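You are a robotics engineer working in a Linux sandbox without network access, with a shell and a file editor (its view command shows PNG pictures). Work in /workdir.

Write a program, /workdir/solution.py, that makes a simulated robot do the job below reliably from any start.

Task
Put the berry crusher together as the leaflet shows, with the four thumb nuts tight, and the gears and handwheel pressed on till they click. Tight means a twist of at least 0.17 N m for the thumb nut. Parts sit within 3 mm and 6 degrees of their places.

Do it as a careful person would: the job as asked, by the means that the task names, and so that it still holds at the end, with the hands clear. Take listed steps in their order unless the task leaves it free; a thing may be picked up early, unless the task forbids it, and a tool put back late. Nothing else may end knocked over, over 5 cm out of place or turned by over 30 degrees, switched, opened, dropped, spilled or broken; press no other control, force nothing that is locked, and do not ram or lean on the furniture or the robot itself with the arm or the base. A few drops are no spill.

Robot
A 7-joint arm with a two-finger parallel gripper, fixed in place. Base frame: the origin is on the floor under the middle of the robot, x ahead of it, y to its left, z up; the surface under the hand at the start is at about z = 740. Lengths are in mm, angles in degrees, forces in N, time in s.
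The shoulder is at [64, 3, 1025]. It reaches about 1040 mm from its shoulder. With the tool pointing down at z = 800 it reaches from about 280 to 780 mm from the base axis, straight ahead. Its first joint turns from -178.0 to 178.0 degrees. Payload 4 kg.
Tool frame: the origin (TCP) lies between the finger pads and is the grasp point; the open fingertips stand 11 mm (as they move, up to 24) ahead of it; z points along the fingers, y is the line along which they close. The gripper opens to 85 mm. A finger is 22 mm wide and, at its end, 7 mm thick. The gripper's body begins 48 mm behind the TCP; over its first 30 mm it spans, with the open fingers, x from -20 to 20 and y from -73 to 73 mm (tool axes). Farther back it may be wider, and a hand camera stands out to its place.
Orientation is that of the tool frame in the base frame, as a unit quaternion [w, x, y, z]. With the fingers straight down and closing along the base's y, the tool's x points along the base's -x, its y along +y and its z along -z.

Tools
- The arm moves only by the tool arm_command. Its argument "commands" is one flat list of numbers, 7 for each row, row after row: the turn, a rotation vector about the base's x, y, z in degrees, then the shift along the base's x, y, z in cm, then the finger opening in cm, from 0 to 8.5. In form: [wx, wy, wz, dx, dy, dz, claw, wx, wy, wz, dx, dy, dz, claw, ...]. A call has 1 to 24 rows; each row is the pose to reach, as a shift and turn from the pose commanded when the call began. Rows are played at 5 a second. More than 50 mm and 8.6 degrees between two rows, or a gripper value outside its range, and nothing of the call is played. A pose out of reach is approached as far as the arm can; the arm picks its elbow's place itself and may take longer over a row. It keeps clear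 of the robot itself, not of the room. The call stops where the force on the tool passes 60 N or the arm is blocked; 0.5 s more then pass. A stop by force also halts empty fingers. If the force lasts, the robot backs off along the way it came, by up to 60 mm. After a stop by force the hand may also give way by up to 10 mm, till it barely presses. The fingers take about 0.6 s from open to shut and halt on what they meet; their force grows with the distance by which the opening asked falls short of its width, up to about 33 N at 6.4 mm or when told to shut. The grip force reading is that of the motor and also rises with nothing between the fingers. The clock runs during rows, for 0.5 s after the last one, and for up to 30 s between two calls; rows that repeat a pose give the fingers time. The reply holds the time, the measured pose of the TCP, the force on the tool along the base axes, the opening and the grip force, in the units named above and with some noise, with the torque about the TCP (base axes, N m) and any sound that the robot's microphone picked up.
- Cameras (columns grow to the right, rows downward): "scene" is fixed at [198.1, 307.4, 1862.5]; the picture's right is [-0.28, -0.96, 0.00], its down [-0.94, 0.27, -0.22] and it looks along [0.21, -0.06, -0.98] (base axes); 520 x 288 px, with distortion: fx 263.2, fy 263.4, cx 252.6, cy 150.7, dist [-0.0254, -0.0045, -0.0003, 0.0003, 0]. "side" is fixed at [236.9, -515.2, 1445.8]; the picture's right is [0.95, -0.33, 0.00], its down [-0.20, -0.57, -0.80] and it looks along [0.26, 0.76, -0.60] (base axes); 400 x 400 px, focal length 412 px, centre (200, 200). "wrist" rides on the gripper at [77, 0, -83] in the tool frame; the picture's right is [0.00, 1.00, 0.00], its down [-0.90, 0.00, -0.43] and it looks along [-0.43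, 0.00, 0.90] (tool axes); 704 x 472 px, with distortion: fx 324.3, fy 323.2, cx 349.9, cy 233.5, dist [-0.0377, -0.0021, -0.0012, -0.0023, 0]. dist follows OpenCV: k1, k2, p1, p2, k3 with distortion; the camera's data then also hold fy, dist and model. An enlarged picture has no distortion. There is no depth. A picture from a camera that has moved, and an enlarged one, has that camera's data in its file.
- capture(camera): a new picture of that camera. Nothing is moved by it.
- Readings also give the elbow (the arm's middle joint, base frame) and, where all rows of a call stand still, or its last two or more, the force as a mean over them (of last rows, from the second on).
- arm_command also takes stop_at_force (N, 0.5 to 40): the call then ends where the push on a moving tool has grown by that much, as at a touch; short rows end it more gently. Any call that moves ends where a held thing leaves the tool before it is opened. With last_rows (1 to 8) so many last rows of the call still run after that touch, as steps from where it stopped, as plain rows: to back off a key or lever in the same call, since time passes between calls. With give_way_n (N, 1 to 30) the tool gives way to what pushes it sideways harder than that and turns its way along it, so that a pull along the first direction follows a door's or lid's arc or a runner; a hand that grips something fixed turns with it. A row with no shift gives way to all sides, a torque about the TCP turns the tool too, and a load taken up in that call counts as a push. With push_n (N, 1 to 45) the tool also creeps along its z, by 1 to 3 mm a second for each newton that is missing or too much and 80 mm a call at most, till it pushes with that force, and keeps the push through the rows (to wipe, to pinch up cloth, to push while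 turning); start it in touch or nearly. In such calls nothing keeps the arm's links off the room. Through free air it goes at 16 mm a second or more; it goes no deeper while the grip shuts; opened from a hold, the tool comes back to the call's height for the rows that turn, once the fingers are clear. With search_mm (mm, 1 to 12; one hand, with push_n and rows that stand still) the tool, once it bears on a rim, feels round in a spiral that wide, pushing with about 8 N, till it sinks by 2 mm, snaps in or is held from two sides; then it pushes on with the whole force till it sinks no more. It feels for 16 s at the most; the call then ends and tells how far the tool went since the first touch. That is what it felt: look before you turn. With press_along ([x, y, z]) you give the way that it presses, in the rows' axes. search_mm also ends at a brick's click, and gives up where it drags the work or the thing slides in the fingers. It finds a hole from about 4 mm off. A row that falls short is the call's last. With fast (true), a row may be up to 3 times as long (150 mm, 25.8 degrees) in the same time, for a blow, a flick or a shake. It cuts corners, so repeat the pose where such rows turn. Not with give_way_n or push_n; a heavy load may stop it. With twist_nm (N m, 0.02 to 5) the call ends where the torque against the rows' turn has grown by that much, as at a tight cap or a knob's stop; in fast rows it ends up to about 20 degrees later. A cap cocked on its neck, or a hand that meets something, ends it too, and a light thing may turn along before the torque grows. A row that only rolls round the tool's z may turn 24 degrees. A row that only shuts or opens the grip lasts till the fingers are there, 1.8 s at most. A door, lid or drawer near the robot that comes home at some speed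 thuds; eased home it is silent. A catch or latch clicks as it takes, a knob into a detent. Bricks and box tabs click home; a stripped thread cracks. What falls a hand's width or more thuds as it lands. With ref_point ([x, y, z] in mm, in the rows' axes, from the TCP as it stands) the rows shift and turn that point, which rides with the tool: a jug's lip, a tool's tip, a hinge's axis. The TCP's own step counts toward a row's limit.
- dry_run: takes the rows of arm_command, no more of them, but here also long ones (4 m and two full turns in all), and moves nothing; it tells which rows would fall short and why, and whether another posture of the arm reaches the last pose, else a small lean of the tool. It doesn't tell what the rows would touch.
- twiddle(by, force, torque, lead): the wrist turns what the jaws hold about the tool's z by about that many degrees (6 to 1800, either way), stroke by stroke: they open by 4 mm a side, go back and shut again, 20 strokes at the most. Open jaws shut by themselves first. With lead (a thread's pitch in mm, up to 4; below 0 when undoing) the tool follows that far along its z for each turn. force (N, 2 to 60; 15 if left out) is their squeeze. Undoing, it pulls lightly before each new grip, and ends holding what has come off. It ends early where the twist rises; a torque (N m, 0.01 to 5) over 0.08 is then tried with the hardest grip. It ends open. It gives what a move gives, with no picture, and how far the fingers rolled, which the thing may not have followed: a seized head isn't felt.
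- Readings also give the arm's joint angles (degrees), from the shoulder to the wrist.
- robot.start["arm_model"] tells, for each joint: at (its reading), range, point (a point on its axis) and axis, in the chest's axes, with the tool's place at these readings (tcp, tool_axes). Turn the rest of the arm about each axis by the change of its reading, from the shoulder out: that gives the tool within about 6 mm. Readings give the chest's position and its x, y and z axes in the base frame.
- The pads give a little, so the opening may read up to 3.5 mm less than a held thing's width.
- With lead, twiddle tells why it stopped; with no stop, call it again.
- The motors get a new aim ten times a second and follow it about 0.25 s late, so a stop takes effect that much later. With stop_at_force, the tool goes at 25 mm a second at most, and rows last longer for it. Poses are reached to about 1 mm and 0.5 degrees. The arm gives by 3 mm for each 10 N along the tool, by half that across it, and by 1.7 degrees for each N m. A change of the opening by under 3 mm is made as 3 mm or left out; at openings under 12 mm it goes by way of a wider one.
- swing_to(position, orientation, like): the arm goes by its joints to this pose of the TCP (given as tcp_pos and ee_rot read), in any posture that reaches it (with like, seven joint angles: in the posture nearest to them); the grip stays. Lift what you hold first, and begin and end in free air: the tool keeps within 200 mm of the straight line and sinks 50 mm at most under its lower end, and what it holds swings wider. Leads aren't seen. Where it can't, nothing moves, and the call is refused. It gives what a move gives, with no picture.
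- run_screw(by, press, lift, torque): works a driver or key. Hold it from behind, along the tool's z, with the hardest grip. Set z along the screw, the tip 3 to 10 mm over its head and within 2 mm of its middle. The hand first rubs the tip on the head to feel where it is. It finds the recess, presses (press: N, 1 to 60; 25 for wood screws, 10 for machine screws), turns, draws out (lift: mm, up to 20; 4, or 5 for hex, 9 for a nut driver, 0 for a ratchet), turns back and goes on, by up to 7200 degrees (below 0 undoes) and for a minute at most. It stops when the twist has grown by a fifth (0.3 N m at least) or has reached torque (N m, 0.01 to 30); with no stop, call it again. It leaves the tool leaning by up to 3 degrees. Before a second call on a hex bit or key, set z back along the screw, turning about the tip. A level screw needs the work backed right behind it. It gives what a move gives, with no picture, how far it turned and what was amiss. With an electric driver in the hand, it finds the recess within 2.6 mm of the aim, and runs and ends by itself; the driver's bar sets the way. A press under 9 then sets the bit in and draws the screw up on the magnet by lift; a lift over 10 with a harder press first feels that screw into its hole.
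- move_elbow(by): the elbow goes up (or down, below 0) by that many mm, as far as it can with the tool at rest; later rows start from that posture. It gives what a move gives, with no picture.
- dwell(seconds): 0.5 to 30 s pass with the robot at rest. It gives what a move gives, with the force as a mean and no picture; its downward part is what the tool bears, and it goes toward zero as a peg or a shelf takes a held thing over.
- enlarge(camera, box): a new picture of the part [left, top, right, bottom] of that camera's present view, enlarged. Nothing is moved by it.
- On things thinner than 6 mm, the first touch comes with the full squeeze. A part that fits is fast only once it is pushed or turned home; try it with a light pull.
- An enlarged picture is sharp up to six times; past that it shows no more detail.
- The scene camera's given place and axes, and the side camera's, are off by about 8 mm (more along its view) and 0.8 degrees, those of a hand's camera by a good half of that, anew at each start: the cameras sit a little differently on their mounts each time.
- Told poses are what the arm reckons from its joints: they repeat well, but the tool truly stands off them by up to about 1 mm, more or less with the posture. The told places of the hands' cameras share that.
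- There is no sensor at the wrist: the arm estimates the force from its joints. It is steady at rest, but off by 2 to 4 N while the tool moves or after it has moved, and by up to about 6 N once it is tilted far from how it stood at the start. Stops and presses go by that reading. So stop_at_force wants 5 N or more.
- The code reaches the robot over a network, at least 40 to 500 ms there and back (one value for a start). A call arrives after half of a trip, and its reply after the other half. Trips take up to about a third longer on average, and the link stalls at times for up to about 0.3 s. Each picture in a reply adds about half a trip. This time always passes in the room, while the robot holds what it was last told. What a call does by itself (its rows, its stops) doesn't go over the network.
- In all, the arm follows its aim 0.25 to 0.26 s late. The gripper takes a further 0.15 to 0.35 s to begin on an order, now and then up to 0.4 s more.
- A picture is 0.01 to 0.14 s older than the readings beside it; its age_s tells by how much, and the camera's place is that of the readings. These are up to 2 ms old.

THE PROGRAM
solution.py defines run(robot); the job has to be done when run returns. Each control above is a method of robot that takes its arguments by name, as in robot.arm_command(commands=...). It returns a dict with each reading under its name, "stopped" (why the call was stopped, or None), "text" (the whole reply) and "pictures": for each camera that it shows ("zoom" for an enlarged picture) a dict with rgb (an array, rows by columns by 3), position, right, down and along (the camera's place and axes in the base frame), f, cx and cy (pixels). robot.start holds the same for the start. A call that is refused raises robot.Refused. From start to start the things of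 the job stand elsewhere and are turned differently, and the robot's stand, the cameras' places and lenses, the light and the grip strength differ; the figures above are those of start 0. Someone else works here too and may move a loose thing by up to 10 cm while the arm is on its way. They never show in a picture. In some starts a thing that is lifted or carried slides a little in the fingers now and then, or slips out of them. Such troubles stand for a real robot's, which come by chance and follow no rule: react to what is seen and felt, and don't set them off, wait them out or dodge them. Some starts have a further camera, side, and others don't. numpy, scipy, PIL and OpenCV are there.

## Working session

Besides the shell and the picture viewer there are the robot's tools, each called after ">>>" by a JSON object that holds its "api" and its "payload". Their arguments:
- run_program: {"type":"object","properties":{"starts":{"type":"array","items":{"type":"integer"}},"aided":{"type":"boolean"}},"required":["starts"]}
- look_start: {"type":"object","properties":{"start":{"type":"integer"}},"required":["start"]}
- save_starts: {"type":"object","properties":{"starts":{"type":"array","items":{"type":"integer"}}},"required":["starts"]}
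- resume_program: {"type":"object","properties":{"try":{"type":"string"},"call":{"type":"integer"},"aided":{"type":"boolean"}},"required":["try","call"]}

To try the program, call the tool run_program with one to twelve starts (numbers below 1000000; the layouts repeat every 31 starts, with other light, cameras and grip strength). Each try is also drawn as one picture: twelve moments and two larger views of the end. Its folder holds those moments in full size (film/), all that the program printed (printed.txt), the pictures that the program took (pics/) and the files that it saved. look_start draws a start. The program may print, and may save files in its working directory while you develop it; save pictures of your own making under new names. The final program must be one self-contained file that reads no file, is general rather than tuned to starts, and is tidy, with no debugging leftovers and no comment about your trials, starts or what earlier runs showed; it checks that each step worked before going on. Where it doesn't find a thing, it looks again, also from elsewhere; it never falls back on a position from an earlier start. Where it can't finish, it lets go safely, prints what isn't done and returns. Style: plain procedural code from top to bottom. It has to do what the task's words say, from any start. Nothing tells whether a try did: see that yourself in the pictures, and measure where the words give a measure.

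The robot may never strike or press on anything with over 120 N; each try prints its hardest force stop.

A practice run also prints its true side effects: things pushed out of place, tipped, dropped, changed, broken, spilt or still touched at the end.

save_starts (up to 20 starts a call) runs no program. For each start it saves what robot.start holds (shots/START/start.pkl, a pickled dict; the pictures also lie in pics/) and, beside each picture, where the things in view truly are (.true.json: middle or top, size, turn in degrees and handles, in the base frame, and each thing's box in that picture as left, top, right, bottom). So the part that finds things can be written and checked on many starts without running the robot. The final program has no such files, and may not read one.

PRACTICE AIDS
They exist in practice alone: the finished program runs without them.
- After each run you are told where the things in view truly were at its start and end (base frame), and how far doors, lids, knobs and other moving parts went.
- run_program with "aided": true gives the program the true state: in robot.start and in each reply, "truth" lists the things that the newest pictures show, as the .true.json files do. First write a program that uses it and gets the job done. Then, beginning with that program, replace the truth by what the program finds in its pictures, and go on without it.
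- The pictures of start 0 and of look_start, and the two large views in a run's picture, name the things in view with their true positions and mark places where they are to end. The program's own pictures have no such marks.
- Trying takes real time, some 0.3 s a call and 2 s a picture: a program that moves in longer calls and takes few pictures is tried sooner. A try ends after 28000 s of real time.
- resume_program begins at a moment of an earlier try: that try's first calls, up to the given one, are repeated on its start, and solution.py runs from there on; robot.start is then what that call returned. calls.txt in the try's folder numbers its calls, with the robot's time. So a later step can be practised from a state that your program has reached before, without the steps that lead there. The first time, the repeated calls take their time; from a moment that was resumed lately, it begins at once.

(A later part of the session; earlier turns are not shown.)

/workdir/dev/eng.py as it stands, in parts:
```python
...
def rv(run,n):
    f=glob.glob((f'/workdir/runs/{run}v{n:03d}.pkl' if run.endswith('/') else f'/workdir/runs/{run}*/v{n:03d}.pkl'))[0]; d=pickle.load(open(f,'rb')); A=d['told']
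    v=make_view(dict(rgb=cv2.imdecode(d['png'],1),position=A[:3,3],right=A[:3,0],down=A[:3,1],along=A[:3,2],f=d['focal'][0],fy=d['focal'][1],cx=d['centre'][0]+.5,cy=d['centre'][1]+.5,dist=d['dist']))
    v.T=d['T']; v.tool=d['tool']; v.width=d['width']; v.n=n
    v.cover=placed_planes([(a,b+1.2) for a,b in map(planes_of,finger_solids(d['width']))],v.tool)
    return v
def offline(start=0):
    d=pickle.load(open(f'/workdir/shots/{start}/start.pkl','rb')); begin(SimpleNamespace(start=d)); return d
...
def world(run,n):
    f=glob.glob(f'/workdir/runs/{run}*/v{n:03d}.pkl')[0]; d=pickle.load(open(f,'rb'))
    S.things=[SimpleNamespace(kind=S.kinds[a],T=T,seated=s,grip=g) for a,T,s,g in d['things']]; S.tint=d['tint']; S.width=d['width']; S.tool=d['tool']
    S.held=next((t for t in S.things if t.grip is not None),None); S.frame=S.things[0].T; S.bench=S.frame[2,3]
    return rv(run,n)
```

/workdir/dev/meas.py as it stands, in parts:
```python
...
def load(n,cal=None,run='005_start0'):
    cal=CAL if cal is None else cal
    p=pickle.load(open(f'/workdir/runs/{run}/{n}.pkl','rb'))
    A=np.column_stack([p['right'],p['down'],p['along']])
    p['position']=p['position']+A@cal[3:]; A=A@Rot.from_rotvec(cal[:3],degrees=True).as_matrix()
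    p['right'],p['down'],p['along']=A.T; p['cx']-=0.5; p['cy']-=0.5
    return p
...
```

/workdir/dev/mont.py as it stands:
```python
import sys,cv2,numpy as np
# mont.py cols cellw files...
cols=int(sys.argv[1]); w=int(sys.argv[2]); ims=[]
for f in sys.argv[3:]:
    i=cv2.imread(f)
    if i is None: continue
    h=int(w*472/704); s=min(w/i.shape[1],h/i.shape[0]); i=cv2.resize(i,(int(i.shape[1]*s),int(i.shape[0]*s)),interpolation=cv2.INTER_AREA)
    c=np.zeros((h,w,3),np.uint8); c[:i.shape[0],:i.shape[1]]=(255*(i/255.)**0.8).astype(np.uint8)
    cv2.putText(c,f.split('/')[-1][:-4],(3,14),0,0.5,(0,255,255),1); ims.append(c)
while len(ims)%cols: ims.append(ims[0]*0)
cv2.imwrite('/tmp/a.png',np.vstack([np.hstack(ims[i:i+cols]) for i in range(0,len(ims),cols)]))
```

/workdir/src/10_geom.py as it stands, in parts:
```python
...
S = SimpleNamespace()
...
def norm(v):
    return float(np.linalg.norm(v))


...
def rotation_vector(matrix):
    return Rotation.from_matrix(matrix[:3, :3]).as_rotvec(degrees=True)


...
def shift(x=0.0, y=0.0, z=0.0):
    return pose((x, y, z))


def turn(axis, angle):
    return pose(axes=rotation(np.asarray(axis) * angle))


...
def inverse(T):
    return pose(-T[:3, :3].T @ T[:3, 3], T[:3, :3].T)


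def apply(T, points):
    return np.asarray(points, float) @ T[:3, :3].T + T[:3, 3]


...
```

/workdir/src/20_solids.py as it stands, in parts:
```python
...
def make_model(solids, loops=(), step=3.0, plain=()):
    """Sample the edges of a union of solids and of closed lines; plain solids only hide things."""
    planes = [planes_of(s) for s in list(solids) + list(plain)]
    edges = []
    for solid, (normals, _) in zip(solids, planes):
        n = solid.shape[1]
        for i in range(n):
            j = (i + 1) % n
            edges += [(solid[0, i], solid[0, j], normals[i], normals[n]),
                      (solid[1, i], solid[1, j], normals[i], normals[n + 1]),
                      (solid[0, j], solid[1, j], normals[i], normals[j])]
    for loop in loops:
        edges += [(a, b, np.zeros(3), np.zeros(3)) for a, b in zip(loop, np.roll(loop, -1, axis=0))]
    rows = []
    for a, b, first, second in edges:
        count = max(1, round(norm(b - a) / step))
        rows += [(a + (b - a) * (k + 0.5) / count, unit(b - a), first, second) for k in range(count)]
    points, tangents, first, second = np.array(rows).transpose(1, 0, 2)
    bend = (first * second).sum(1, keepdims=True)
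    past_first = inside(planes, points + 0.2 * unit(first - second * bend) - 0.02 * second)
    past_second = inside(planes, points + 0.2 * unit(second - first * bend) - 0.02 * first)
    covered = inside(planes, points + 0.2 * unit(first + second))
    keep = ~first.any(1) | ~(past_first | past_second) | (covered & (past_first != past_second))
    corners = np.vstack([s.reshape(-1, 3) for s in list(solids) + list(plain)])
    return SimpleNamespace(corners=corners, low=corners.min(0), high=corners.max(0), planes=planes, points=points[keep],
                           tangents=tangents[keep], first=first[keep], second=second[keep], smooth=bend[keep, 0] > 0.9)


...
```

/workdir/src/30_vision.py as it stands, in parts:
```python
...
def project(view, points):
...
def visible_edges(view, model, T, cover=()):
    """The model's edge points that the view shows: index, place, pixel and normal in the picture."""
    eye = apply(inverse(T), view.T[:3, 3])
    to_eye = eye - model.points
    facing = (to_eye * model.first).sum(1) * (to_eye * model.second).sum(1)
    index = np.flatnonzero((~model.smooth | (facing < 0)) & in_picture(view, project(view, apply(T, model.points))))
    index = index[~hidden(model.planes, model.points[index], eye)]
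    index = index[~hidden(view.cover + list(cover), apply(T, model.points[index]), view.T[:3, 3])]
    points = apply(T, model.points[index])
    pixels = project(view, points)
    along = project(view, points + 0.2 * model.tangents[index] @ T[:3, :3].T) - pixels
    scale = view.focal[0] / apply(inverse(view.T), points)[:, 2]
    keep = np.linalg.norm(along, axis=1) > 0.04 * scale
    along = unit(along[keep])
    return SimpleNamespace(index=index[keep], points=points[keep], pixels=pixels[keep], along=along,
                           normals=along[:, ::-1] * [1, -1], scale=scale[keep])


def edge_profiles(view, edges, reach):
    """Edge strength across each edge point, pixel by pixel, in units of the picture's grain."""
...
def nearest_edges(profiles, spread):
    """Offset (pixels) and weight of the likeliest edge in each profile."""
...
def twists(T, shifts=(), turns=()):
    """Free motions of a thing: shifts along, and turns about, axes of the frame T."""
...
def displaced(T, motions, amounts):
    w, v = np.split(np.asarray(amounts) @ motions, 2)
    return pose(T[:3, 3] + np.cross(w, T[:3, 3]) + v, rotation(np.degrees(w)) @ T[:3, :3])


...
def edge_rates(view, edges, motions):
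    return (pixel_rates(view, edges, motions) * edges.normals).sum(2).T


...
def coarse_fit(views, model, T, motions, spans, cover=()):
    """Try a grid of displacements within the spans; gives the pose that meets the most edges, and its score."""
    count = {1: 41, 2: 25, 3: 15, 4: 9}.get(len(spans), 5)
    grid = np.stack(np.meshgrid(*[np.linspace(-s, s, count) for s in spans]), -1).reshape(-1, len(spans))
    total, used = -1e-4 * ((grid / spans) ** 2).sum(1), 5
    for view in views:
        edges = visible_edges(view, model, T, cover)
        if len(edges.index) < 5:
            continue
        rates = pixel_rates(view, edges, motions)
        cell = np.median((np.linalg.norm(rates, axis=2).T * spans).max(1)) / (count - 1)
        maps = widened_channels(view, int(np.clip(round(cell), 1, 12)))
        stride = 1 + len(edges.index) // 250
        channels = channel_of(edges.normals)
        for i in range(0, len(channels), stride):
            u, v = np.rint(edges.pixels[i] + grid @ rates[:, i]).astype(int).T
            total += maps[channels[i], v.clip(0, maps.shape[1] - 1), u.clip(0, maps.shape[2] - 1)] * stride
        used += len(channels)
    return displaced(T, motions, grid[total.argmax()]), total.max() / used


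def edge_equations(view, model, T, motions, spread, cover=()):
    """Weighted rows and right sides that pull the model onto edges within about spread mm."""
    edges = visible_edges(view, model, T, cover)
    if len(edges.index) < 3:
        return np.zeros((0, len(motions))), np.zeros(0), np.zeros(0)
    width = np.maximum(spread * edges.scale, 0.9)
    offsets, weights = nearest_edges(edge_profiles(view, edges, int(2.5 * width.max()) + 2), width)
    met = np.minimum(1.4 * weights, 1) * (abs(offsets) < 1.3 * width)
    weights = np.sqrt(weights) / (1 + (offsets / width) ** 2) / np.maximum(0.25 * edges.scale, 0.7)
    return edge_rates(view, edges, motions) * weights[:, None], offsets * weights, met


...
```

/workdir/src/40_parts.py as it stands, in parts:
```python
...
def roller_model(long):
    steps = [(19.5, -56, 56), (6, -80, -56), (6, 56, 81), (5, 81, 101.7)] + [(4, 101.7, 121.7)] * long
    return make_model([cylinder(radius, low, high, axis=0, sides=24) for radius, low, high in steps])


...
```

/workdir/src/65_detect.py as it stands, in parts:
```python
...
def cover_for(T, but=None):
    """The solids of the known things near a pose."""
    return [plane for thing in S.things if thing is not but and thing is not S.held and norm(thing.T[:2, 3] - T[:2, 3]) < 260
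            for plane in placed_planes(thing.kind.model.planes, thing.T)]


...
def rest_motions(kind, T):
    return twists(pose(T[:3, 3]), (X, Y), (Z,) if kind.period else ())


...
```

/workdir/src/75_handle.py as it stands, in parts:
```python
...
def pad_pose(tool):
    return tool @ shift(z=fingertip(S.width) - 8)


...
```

View /tmp/a.png

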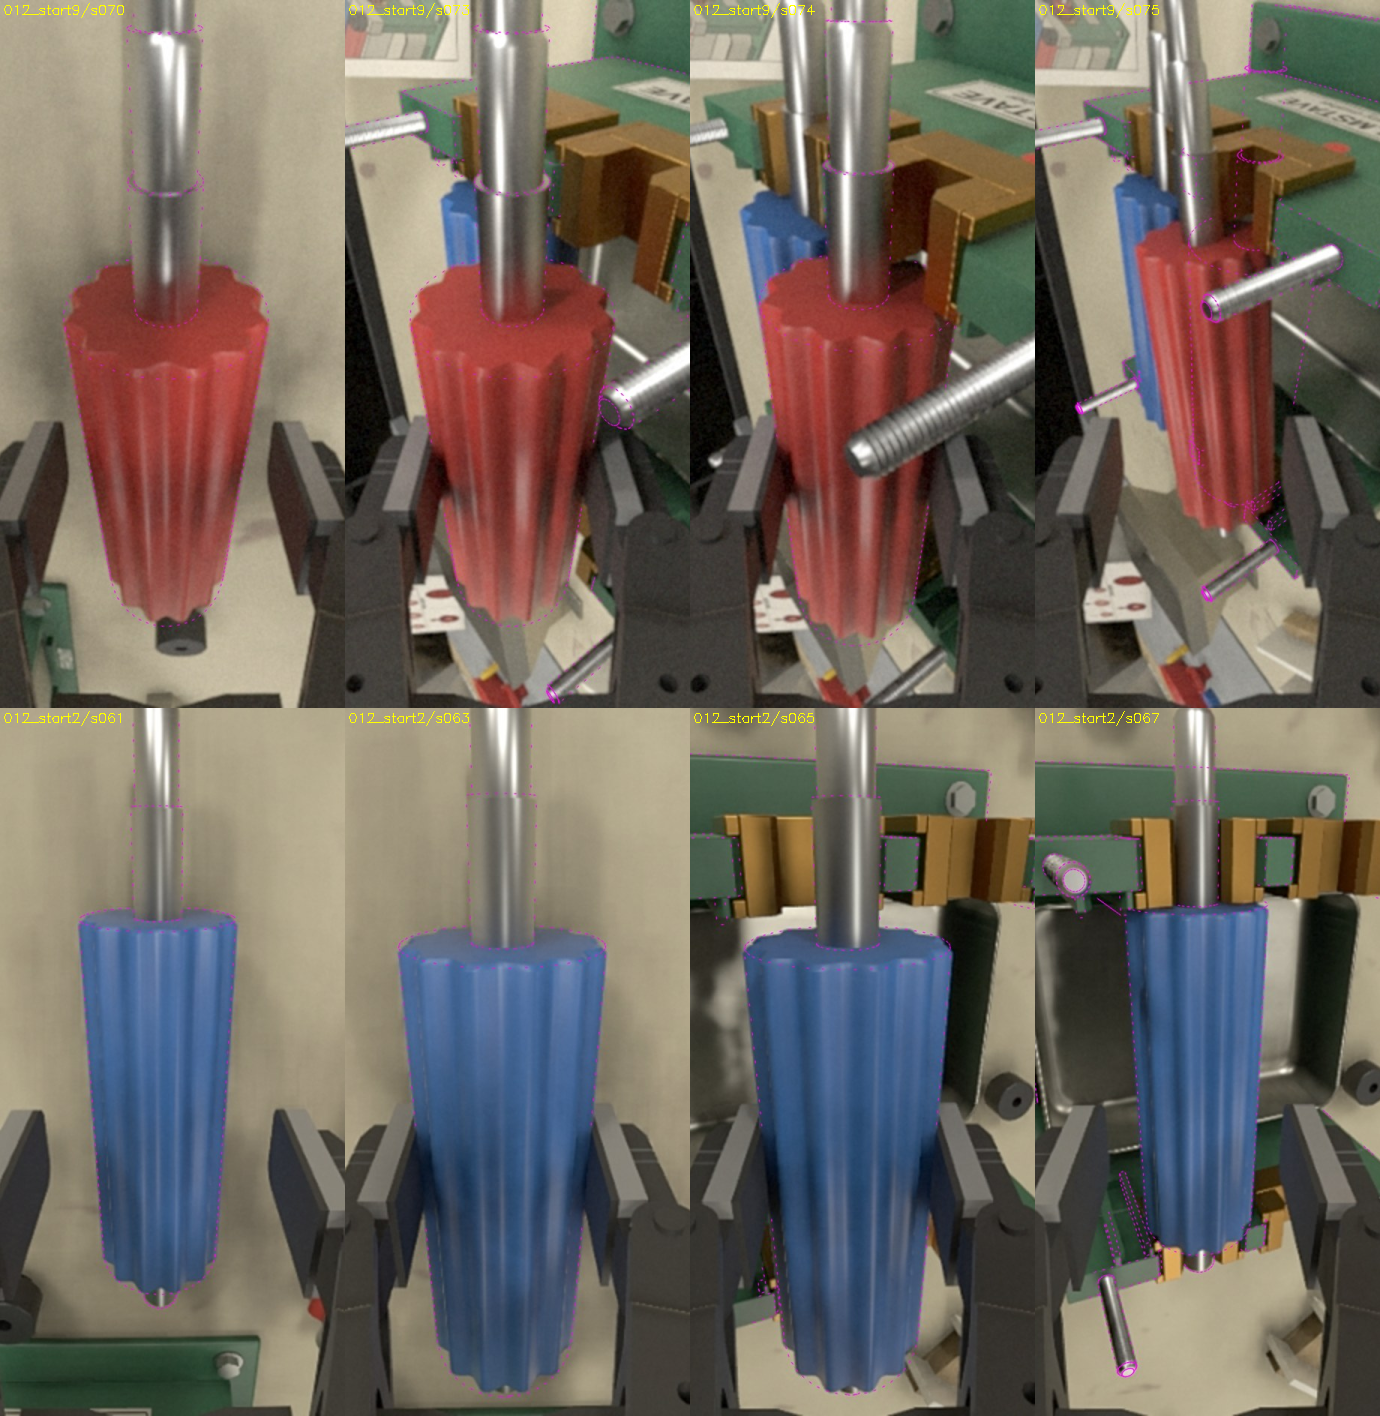

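```bash
cd /workdir && for s in 1 2 3 4 7 9; do grep -E -A19 "^PLAN red" runs/012_start$s/log.txt | grep -E "PLAN|lowered|SEAT|>>" | cut -c1-120;  grep "checkpoint rollers" runs/012_start$s/log.txt; done; grep -n -E "ASIDE|TROUBLE|HELD" runs/012_start1/log.txt | head -12; sed -n '/ASIDE/,+14p' runs/012_start1/log.txt | head -24 | cut -c1-150
```

```text
PLAN red roller 16 55 1.97 [[-0.28, 0.79, -0.55], [9.97, -32.83, 97.43]]
== checkpoint rollers call 267 t 420.8 j [16.0, 36.0, 18.0, 138.0, -110.0, 64.0, 65.0]
PLAN red roller 8 55 0.99 [[-0.14, 0.81, -0.57], [7.82, -32.11, 96.93]]
== checkpoint rollers call 227 t 446.9 j [13.0, 39.0, 14.0, 139.0, -123.0, 61.0, 76.0]
PLAN red roller 0 55 0.0 [[-0.0, 0.71, -0.71], [6.0, -29.73, 97.73]]
== checkpoint rollers call 225 t 346.0 j [35.0, 28.0, -2.0, 143.0, 8.0, -36.0, 90.0]
PLAN red roller 8 55 0.99 [[-0.14, 0.81, -0.57], [7.82, -32.11, 96.93]]
== checkpoint rollers call 223 t 381.8 j [19.0, 40.0, 22.0, 139.0, -121.0, 66.0, 72.0]
PLAN red roller -8 55 0.99 [[0.14, 0.81, -0.57], [4.18, -32.11, 96.93]]
== checkpoint rollers call 209 t 338.7 j [83.0, 56.0, 60.0, 130.0, -7.0, -19.0, -141.0]
PLAN red roller 16 55 1.97 [[-0.28, 0.79, -0.55], [9.97, -32.83, 97.43]]
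== checkpoint rollers call 219 t 318.4 j [2.0, 36.0, -2.0, 137.0, -117.0, 52.0, 73.0]
184:ASIDE bearing
191:TROUBLE the bearing is not where it was
197:ASIDE bearing
204:TROUBLE the bearing is not where it was
210:ASIDE bearing
217:TROUBLE the bearing is not where it was
223:ASIDE bearing
230:TROUBLE the bearing is not where it was
236:ASIDE bearing
243:TROUBLE the bearing is not where it was
ASIDE bearing
   view 52 call 146
  refit bearing [0.05, -0.99, -0.16] 0.27 z -0.16 met 0.91
   view 53 call 148
  refit bearing [-0.21, 0.05, -0.2] 0.0 z -0.37 met 0.83
   view 54 call 150
  refit bearing [0.0, 0.0, 0.0] 0.0 z -0.37 met 0.0
TROUBLE the bearing is not where it was
   view 55 call 155
   view 56 call 157
bearing [-382.0, -59.0, 0.0] 47 0.82 False
bearing [-363.0, -150.0, 0.0] 45 0.06 False
bearing [-349.0, -153.0, 0.0] 35 0.06 False
ASIDE bearing
   view 57 call 160
ASIDE bearing
   view 62 call 174
  refit bearing [-0.05, -0.05, -0.14] -0.24 z -0.14 met 0.9
   view 63 call 176
  refit bearing [-0.15, -0.08, -0.17] -0.09 z -0.31 met 0.85
   view 64 call 178
  refit bearing [0.0, 0.0, 0.0] 0.0 z -0.31 met 0.0
TROUBLE the bearing is not where it was
   view 65 call 183
```

```bash
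cd /workdir && python3 dev/mont.py 3 470 runs/012_start1/s0{52,53,54}.jpg
```

```text
(no output)
```

View /tmp/a.png

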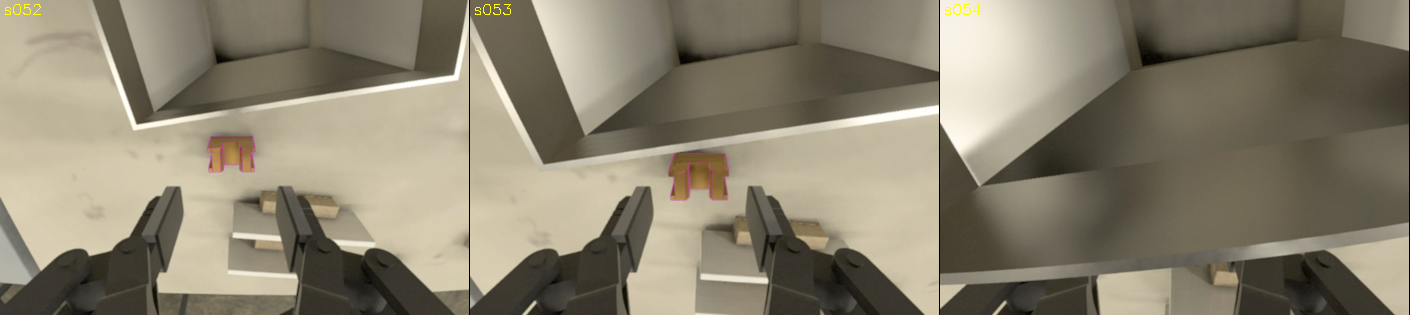

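```bash
cd /workdir && python3 - <<'EOF'
p='src/20_solids.py'; s=open(p).read()
s=s.replace('''    """Sample the edges of a union of solids and of closed lines; plain solids only hide things."""''','''    """Sample the edges of a union of solids and of closed lines; plain solids only hide things.

    The points of a long edge share its errors, so each of them weighs less.
    """''')
s=s.replace('''    rows = []
    for a, b, first, second in edges:
        count = max(1, round(norm(b - a) / step))
''','''    rows, weights = [], []
    for a, b, first, second in edges:
        length = norm(b - a)
        count = max(1, round(length / step), min(4, int(length * 1.5 / step)))
        weights += [min(1, np.sqrt(10 / max(length, 1)))] * count
''')
s=s.replace('''tangents=tangents[keep], first=first[keep], second=second[keep], smooth=bend[keep, 0] > 0.9)''','''tangents=tangents[keep], first=first[keep], second=second[keep], smooth=bend[keep, 0] > 0.9,
                           weights=np.array(weights)[keep])''')
open(p,'w').write(s)
p='src/30_vision.py'; s=open(p).read()
s=s.replace('''normals=along[:, ::-1] * [1, -1], scale=scale[keep])''','''normals=along[:, ::-1] * [1, -1], scale=scale[keep], weights=model.weights[index[keep]])''')
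s=s.replace('''u.clip(0, maps.shape[2] - 1)] * stride
        used += len(channels)''','''u.clip(0, maps.shape[2] - 1)] * edges.weights[i] * stride
        used += edges.weights.sum()''')
a=s.index('def edge_equations')
s=s[:a]+'''def matched_edges(view, model, T, spread, cover=()):
    """The model's visible edge points, each with the picture's nearest edge within about spread mm."""
    edges = visible_edges(view, model, T, cover)
    if len(edges.index) < 3:
        return None
    width = np.maximum(spread * edges.scale, 0.9)
    edges.offsets, strength = nearest_edges(edge_profiles(view, edges, int(2.5 * width.max()) + 2), width)
    edges.met = np.minimum(1.4 * strength, 1) * (abs(edges.offsets) < 1.3 * width)
    edges.pull = np.sqrt(strength * edges.weights) / (1 + (edges.offsets / width) ** 2) / np.maximum(0.25 * edges.scale, 0.7)
    return edges


def fine_fit(views, model, T, motions, cover=(), spreads=(1.5, 1.0, 0.7, 0.5, 0.35, 0.35), slack=20.0):
    """Pull the model onto the nearest edges; gives the pose and the share of its edges that are met.

    The slack tells, for each motion, about how far the true pose may be from the given one.
    """
    gone, stiffness = np.zeros(len(motions)), np.ones(len(motions)) / np.square(slack)
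    for spread in spreads:
        square, side, met, seen = np.zeros((len(motions),) * 2), np.zeros(len(motions)), 0.0, 0.0
        for view in views:
            edges = matched_edges(view, model, T, spread, cover)
            if edges:
                rows = edge_rates(view, edges, motions) * edges.pull[:, None]
                square, side = square + rows.T @ rows, side + rows.T @ (edges.offsets * edges.pull)
                met, seen = met + edges.met @ edges.weights, seen + edges.weights.sum()
        trust = min(1, 60 / max(seen, 1))
        step = np.linalg.solve(trust * square + np.diag(stiffness + 0.05), trust * side - stiffness * gone)
        T, gone = displaced(T, motions, step), gone + step
    return T, met / max(seen, 15)


def advantage(view, model, T, other, cover=()):
    """How much better a pose meets the picture than another, from -1 to 1, on the edges where the two differ."""
    shares = []
    for own, rival in ((T, other), (other, T)):
        edges = matched_edges(view, model, own, 0.35, cover)
        if not edges:
            return 0.0
        apart = ((project(view, apply(rival, model.points[edges.index])) - edges.pixels) * edges.normals).sum(1)
        weights = edges.weights * (abs(apart) > np.maximum(0.6 * edges.scale, 1.5))
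        shares.append(edges.met @ weights / max(weights.sum(), 4))
    return shares[0] - shares[1]
'''
open(p,'w').write(s)
p='src/40_parts.py'; s=open(p).read()
s=s.replace("steps = [(19.5, -56, 56)","steps = [(19.1, -56, 56)")
open(p,'w').write(s)
EOF
cat > dev/r1.py <<'EOF'
exec(open('dev/eng.py').read())
import re,collections
def sequences(run):
    fs=sorted(glob.glob(f'runs/{run}/v*.pkl')); held=[]
    for f in fs:
        d=pickle.load(open(f,'rb')); h=[i for i,t in enumerate(d['things']) if t[3] is not None]
        held.append((int(f[-7:-4]),h[0] if h else None))
    seqs=[]
    for (n0,h0),(n,h) in zip(held,held[1:]):
        if h is not None and h0 is None: seqs.append([h,n])
        elif h is not None: seqs[-1].append(n)
    return seqs
def rel(a,b,pads):
    D=inverse(pads)@a@inverse(b)@pads; return np.r_[D[:3,3],rotation_vector(D)]
if __name__=='__main__':
  stats=collections.defaultdict(list)
  for k in (2,4,7):
    run=f'012_start{k}'; offline(k)
    for i,*ns in sequences(run):
        v=world(run,ns[0]-3); th=S.things[i]; kind=th.kind; cover=cover_for(th.T,th)
        views=[rv(run,ns[0]-j) for j in (3,2,1)]
        T=th.T.copy(); mo=rest_motions(kind,T); T=coarse_fit(views[:1],kind.model,T,mo,(4,4,4)[:len(mo)],cover)[0]
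        T[2,3]=S.bench+kind.rest; mo=np.vstack([twists(T,(Z,)),rest_motions(kind,T)])
        T,met=fine_fit(views,kind.model,T,mo,cover,slack=(0.3,9,9,9)[:len(mo)])
        v=world(run,ns[0]); th=S.held; old=v.tool@th.grip; pads=pad_pose(v.tool)
        r=rel(T,old,pads); base=inverse(v.tool)@pads@shift(r[0],0,r[2])@turn(Y,r[4])@inverse(pads)@old
        out=[]
        for n in ns[:3]:
            v=world(run,n); pads=pad_pose(v.tool); B=v.tool@base; mo=twists(pads,(X,Y,Z),(X,Y,Z))
            L,m=fine_fit([v],kind.model,B,mo,cover_for(B),slack=(3,.5,3,.7,3,.7)); out.append(np.r_[rel(L,B,pads),m])
        stats[kind.name].append(np.r_[T[2,3]-S.bench-kind.rest,met,out[0],(np.array(out[1])-out[0])[[0,2,4]],(np.array(out[2])-out[0])[[0,2,4]]])
  np.set_printoptions(precision=1,linewidth=200)
  print('z met | first loose x y z rx ry rz met | second-first x z ry | third-first')
  for name,a in stats.items():
    a=np.array(a); print(name,len(a),'\n mean',a.mean(0),'\n sd  ',a.std(0))
EOF
time python3 dev/r1.py
```

```text
z met | first loose x y z rx ry rz met | second-first x z ry | third-first
pan 3 
 mean [ 0.   0.8 -0.6  0.4  0.5 -0.1 -0.3 -0.2  0.8 -0.   0.1 -0.1 -0.2 -0.1 -0. ] 
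 sd   [0.1 0.  0.4 0.1 0.1 0.1 0.1 0.2 0.1 0.2 0.3 0.2 0.2 0.5 0.2]
bearing 12 
 mean [ 0.1  0.9 -0.1  0.1  0.   0.   0.1  0.   0.9 -0.   0.1  0.  -0.1  0.2  0.1] 
 sd   [0.1 0.  0.2 0.1 0.2 0.1 0.4 0.2 0.  0.3 0.4 0.4 0.3 0.4 0.4]
blue roller 3 
 mean [ 0.   0.5 -0.2 -0.  -0.2  0.  -0.9 -0.   0.6  0.3 -0.1  0.1  0.2  0.3  0. ] 
 sd   [0.  0.  0.1 0.  0.1 0.  0.1 0.1 0.  0.1 0.1 0.1 0.1 0.3 0.1]
red roller 3 
 mean [-0.1  0.5 -0.1 -0.  -0.2 -0.  -0.9  0.   0.7  0.2 -0.5  0.1 -0.2  0.2  0.1] 
 sd   [0.  0.1 0.1 0.  0.2 0.  0.1 0.1 0.1 0.8 0.6 0.5 0.3 0.7 0.1]
guard 6 
 mean [-0.1  0.9 -0.   0.  -0.2 -0.1  0.2  0.1  0.9  0.  -0.7  0.7  0.3 -0.7  0.6] 
 sd   [0.  0.  0.2 0.1 0.1 0.1 0.3 0.1 0.1 0.3 0.4 0.4 0.4 0.7 0.6]
bar 6 
 mean [-0.   0.9  0.   0.2 -0.1  0.1  0.  -0.   0.9  0.1 -0.3  0.3 -0.   0.   0.2] 
 sd   [0.1 0.  0.2 0.2 0.1 0.1 0.2 0.2 0.  0.3 0.3 0.2 0.6 0.5 0.3]
real	0m13.718s
user	0m13.445s
sys	0m0.298s
```

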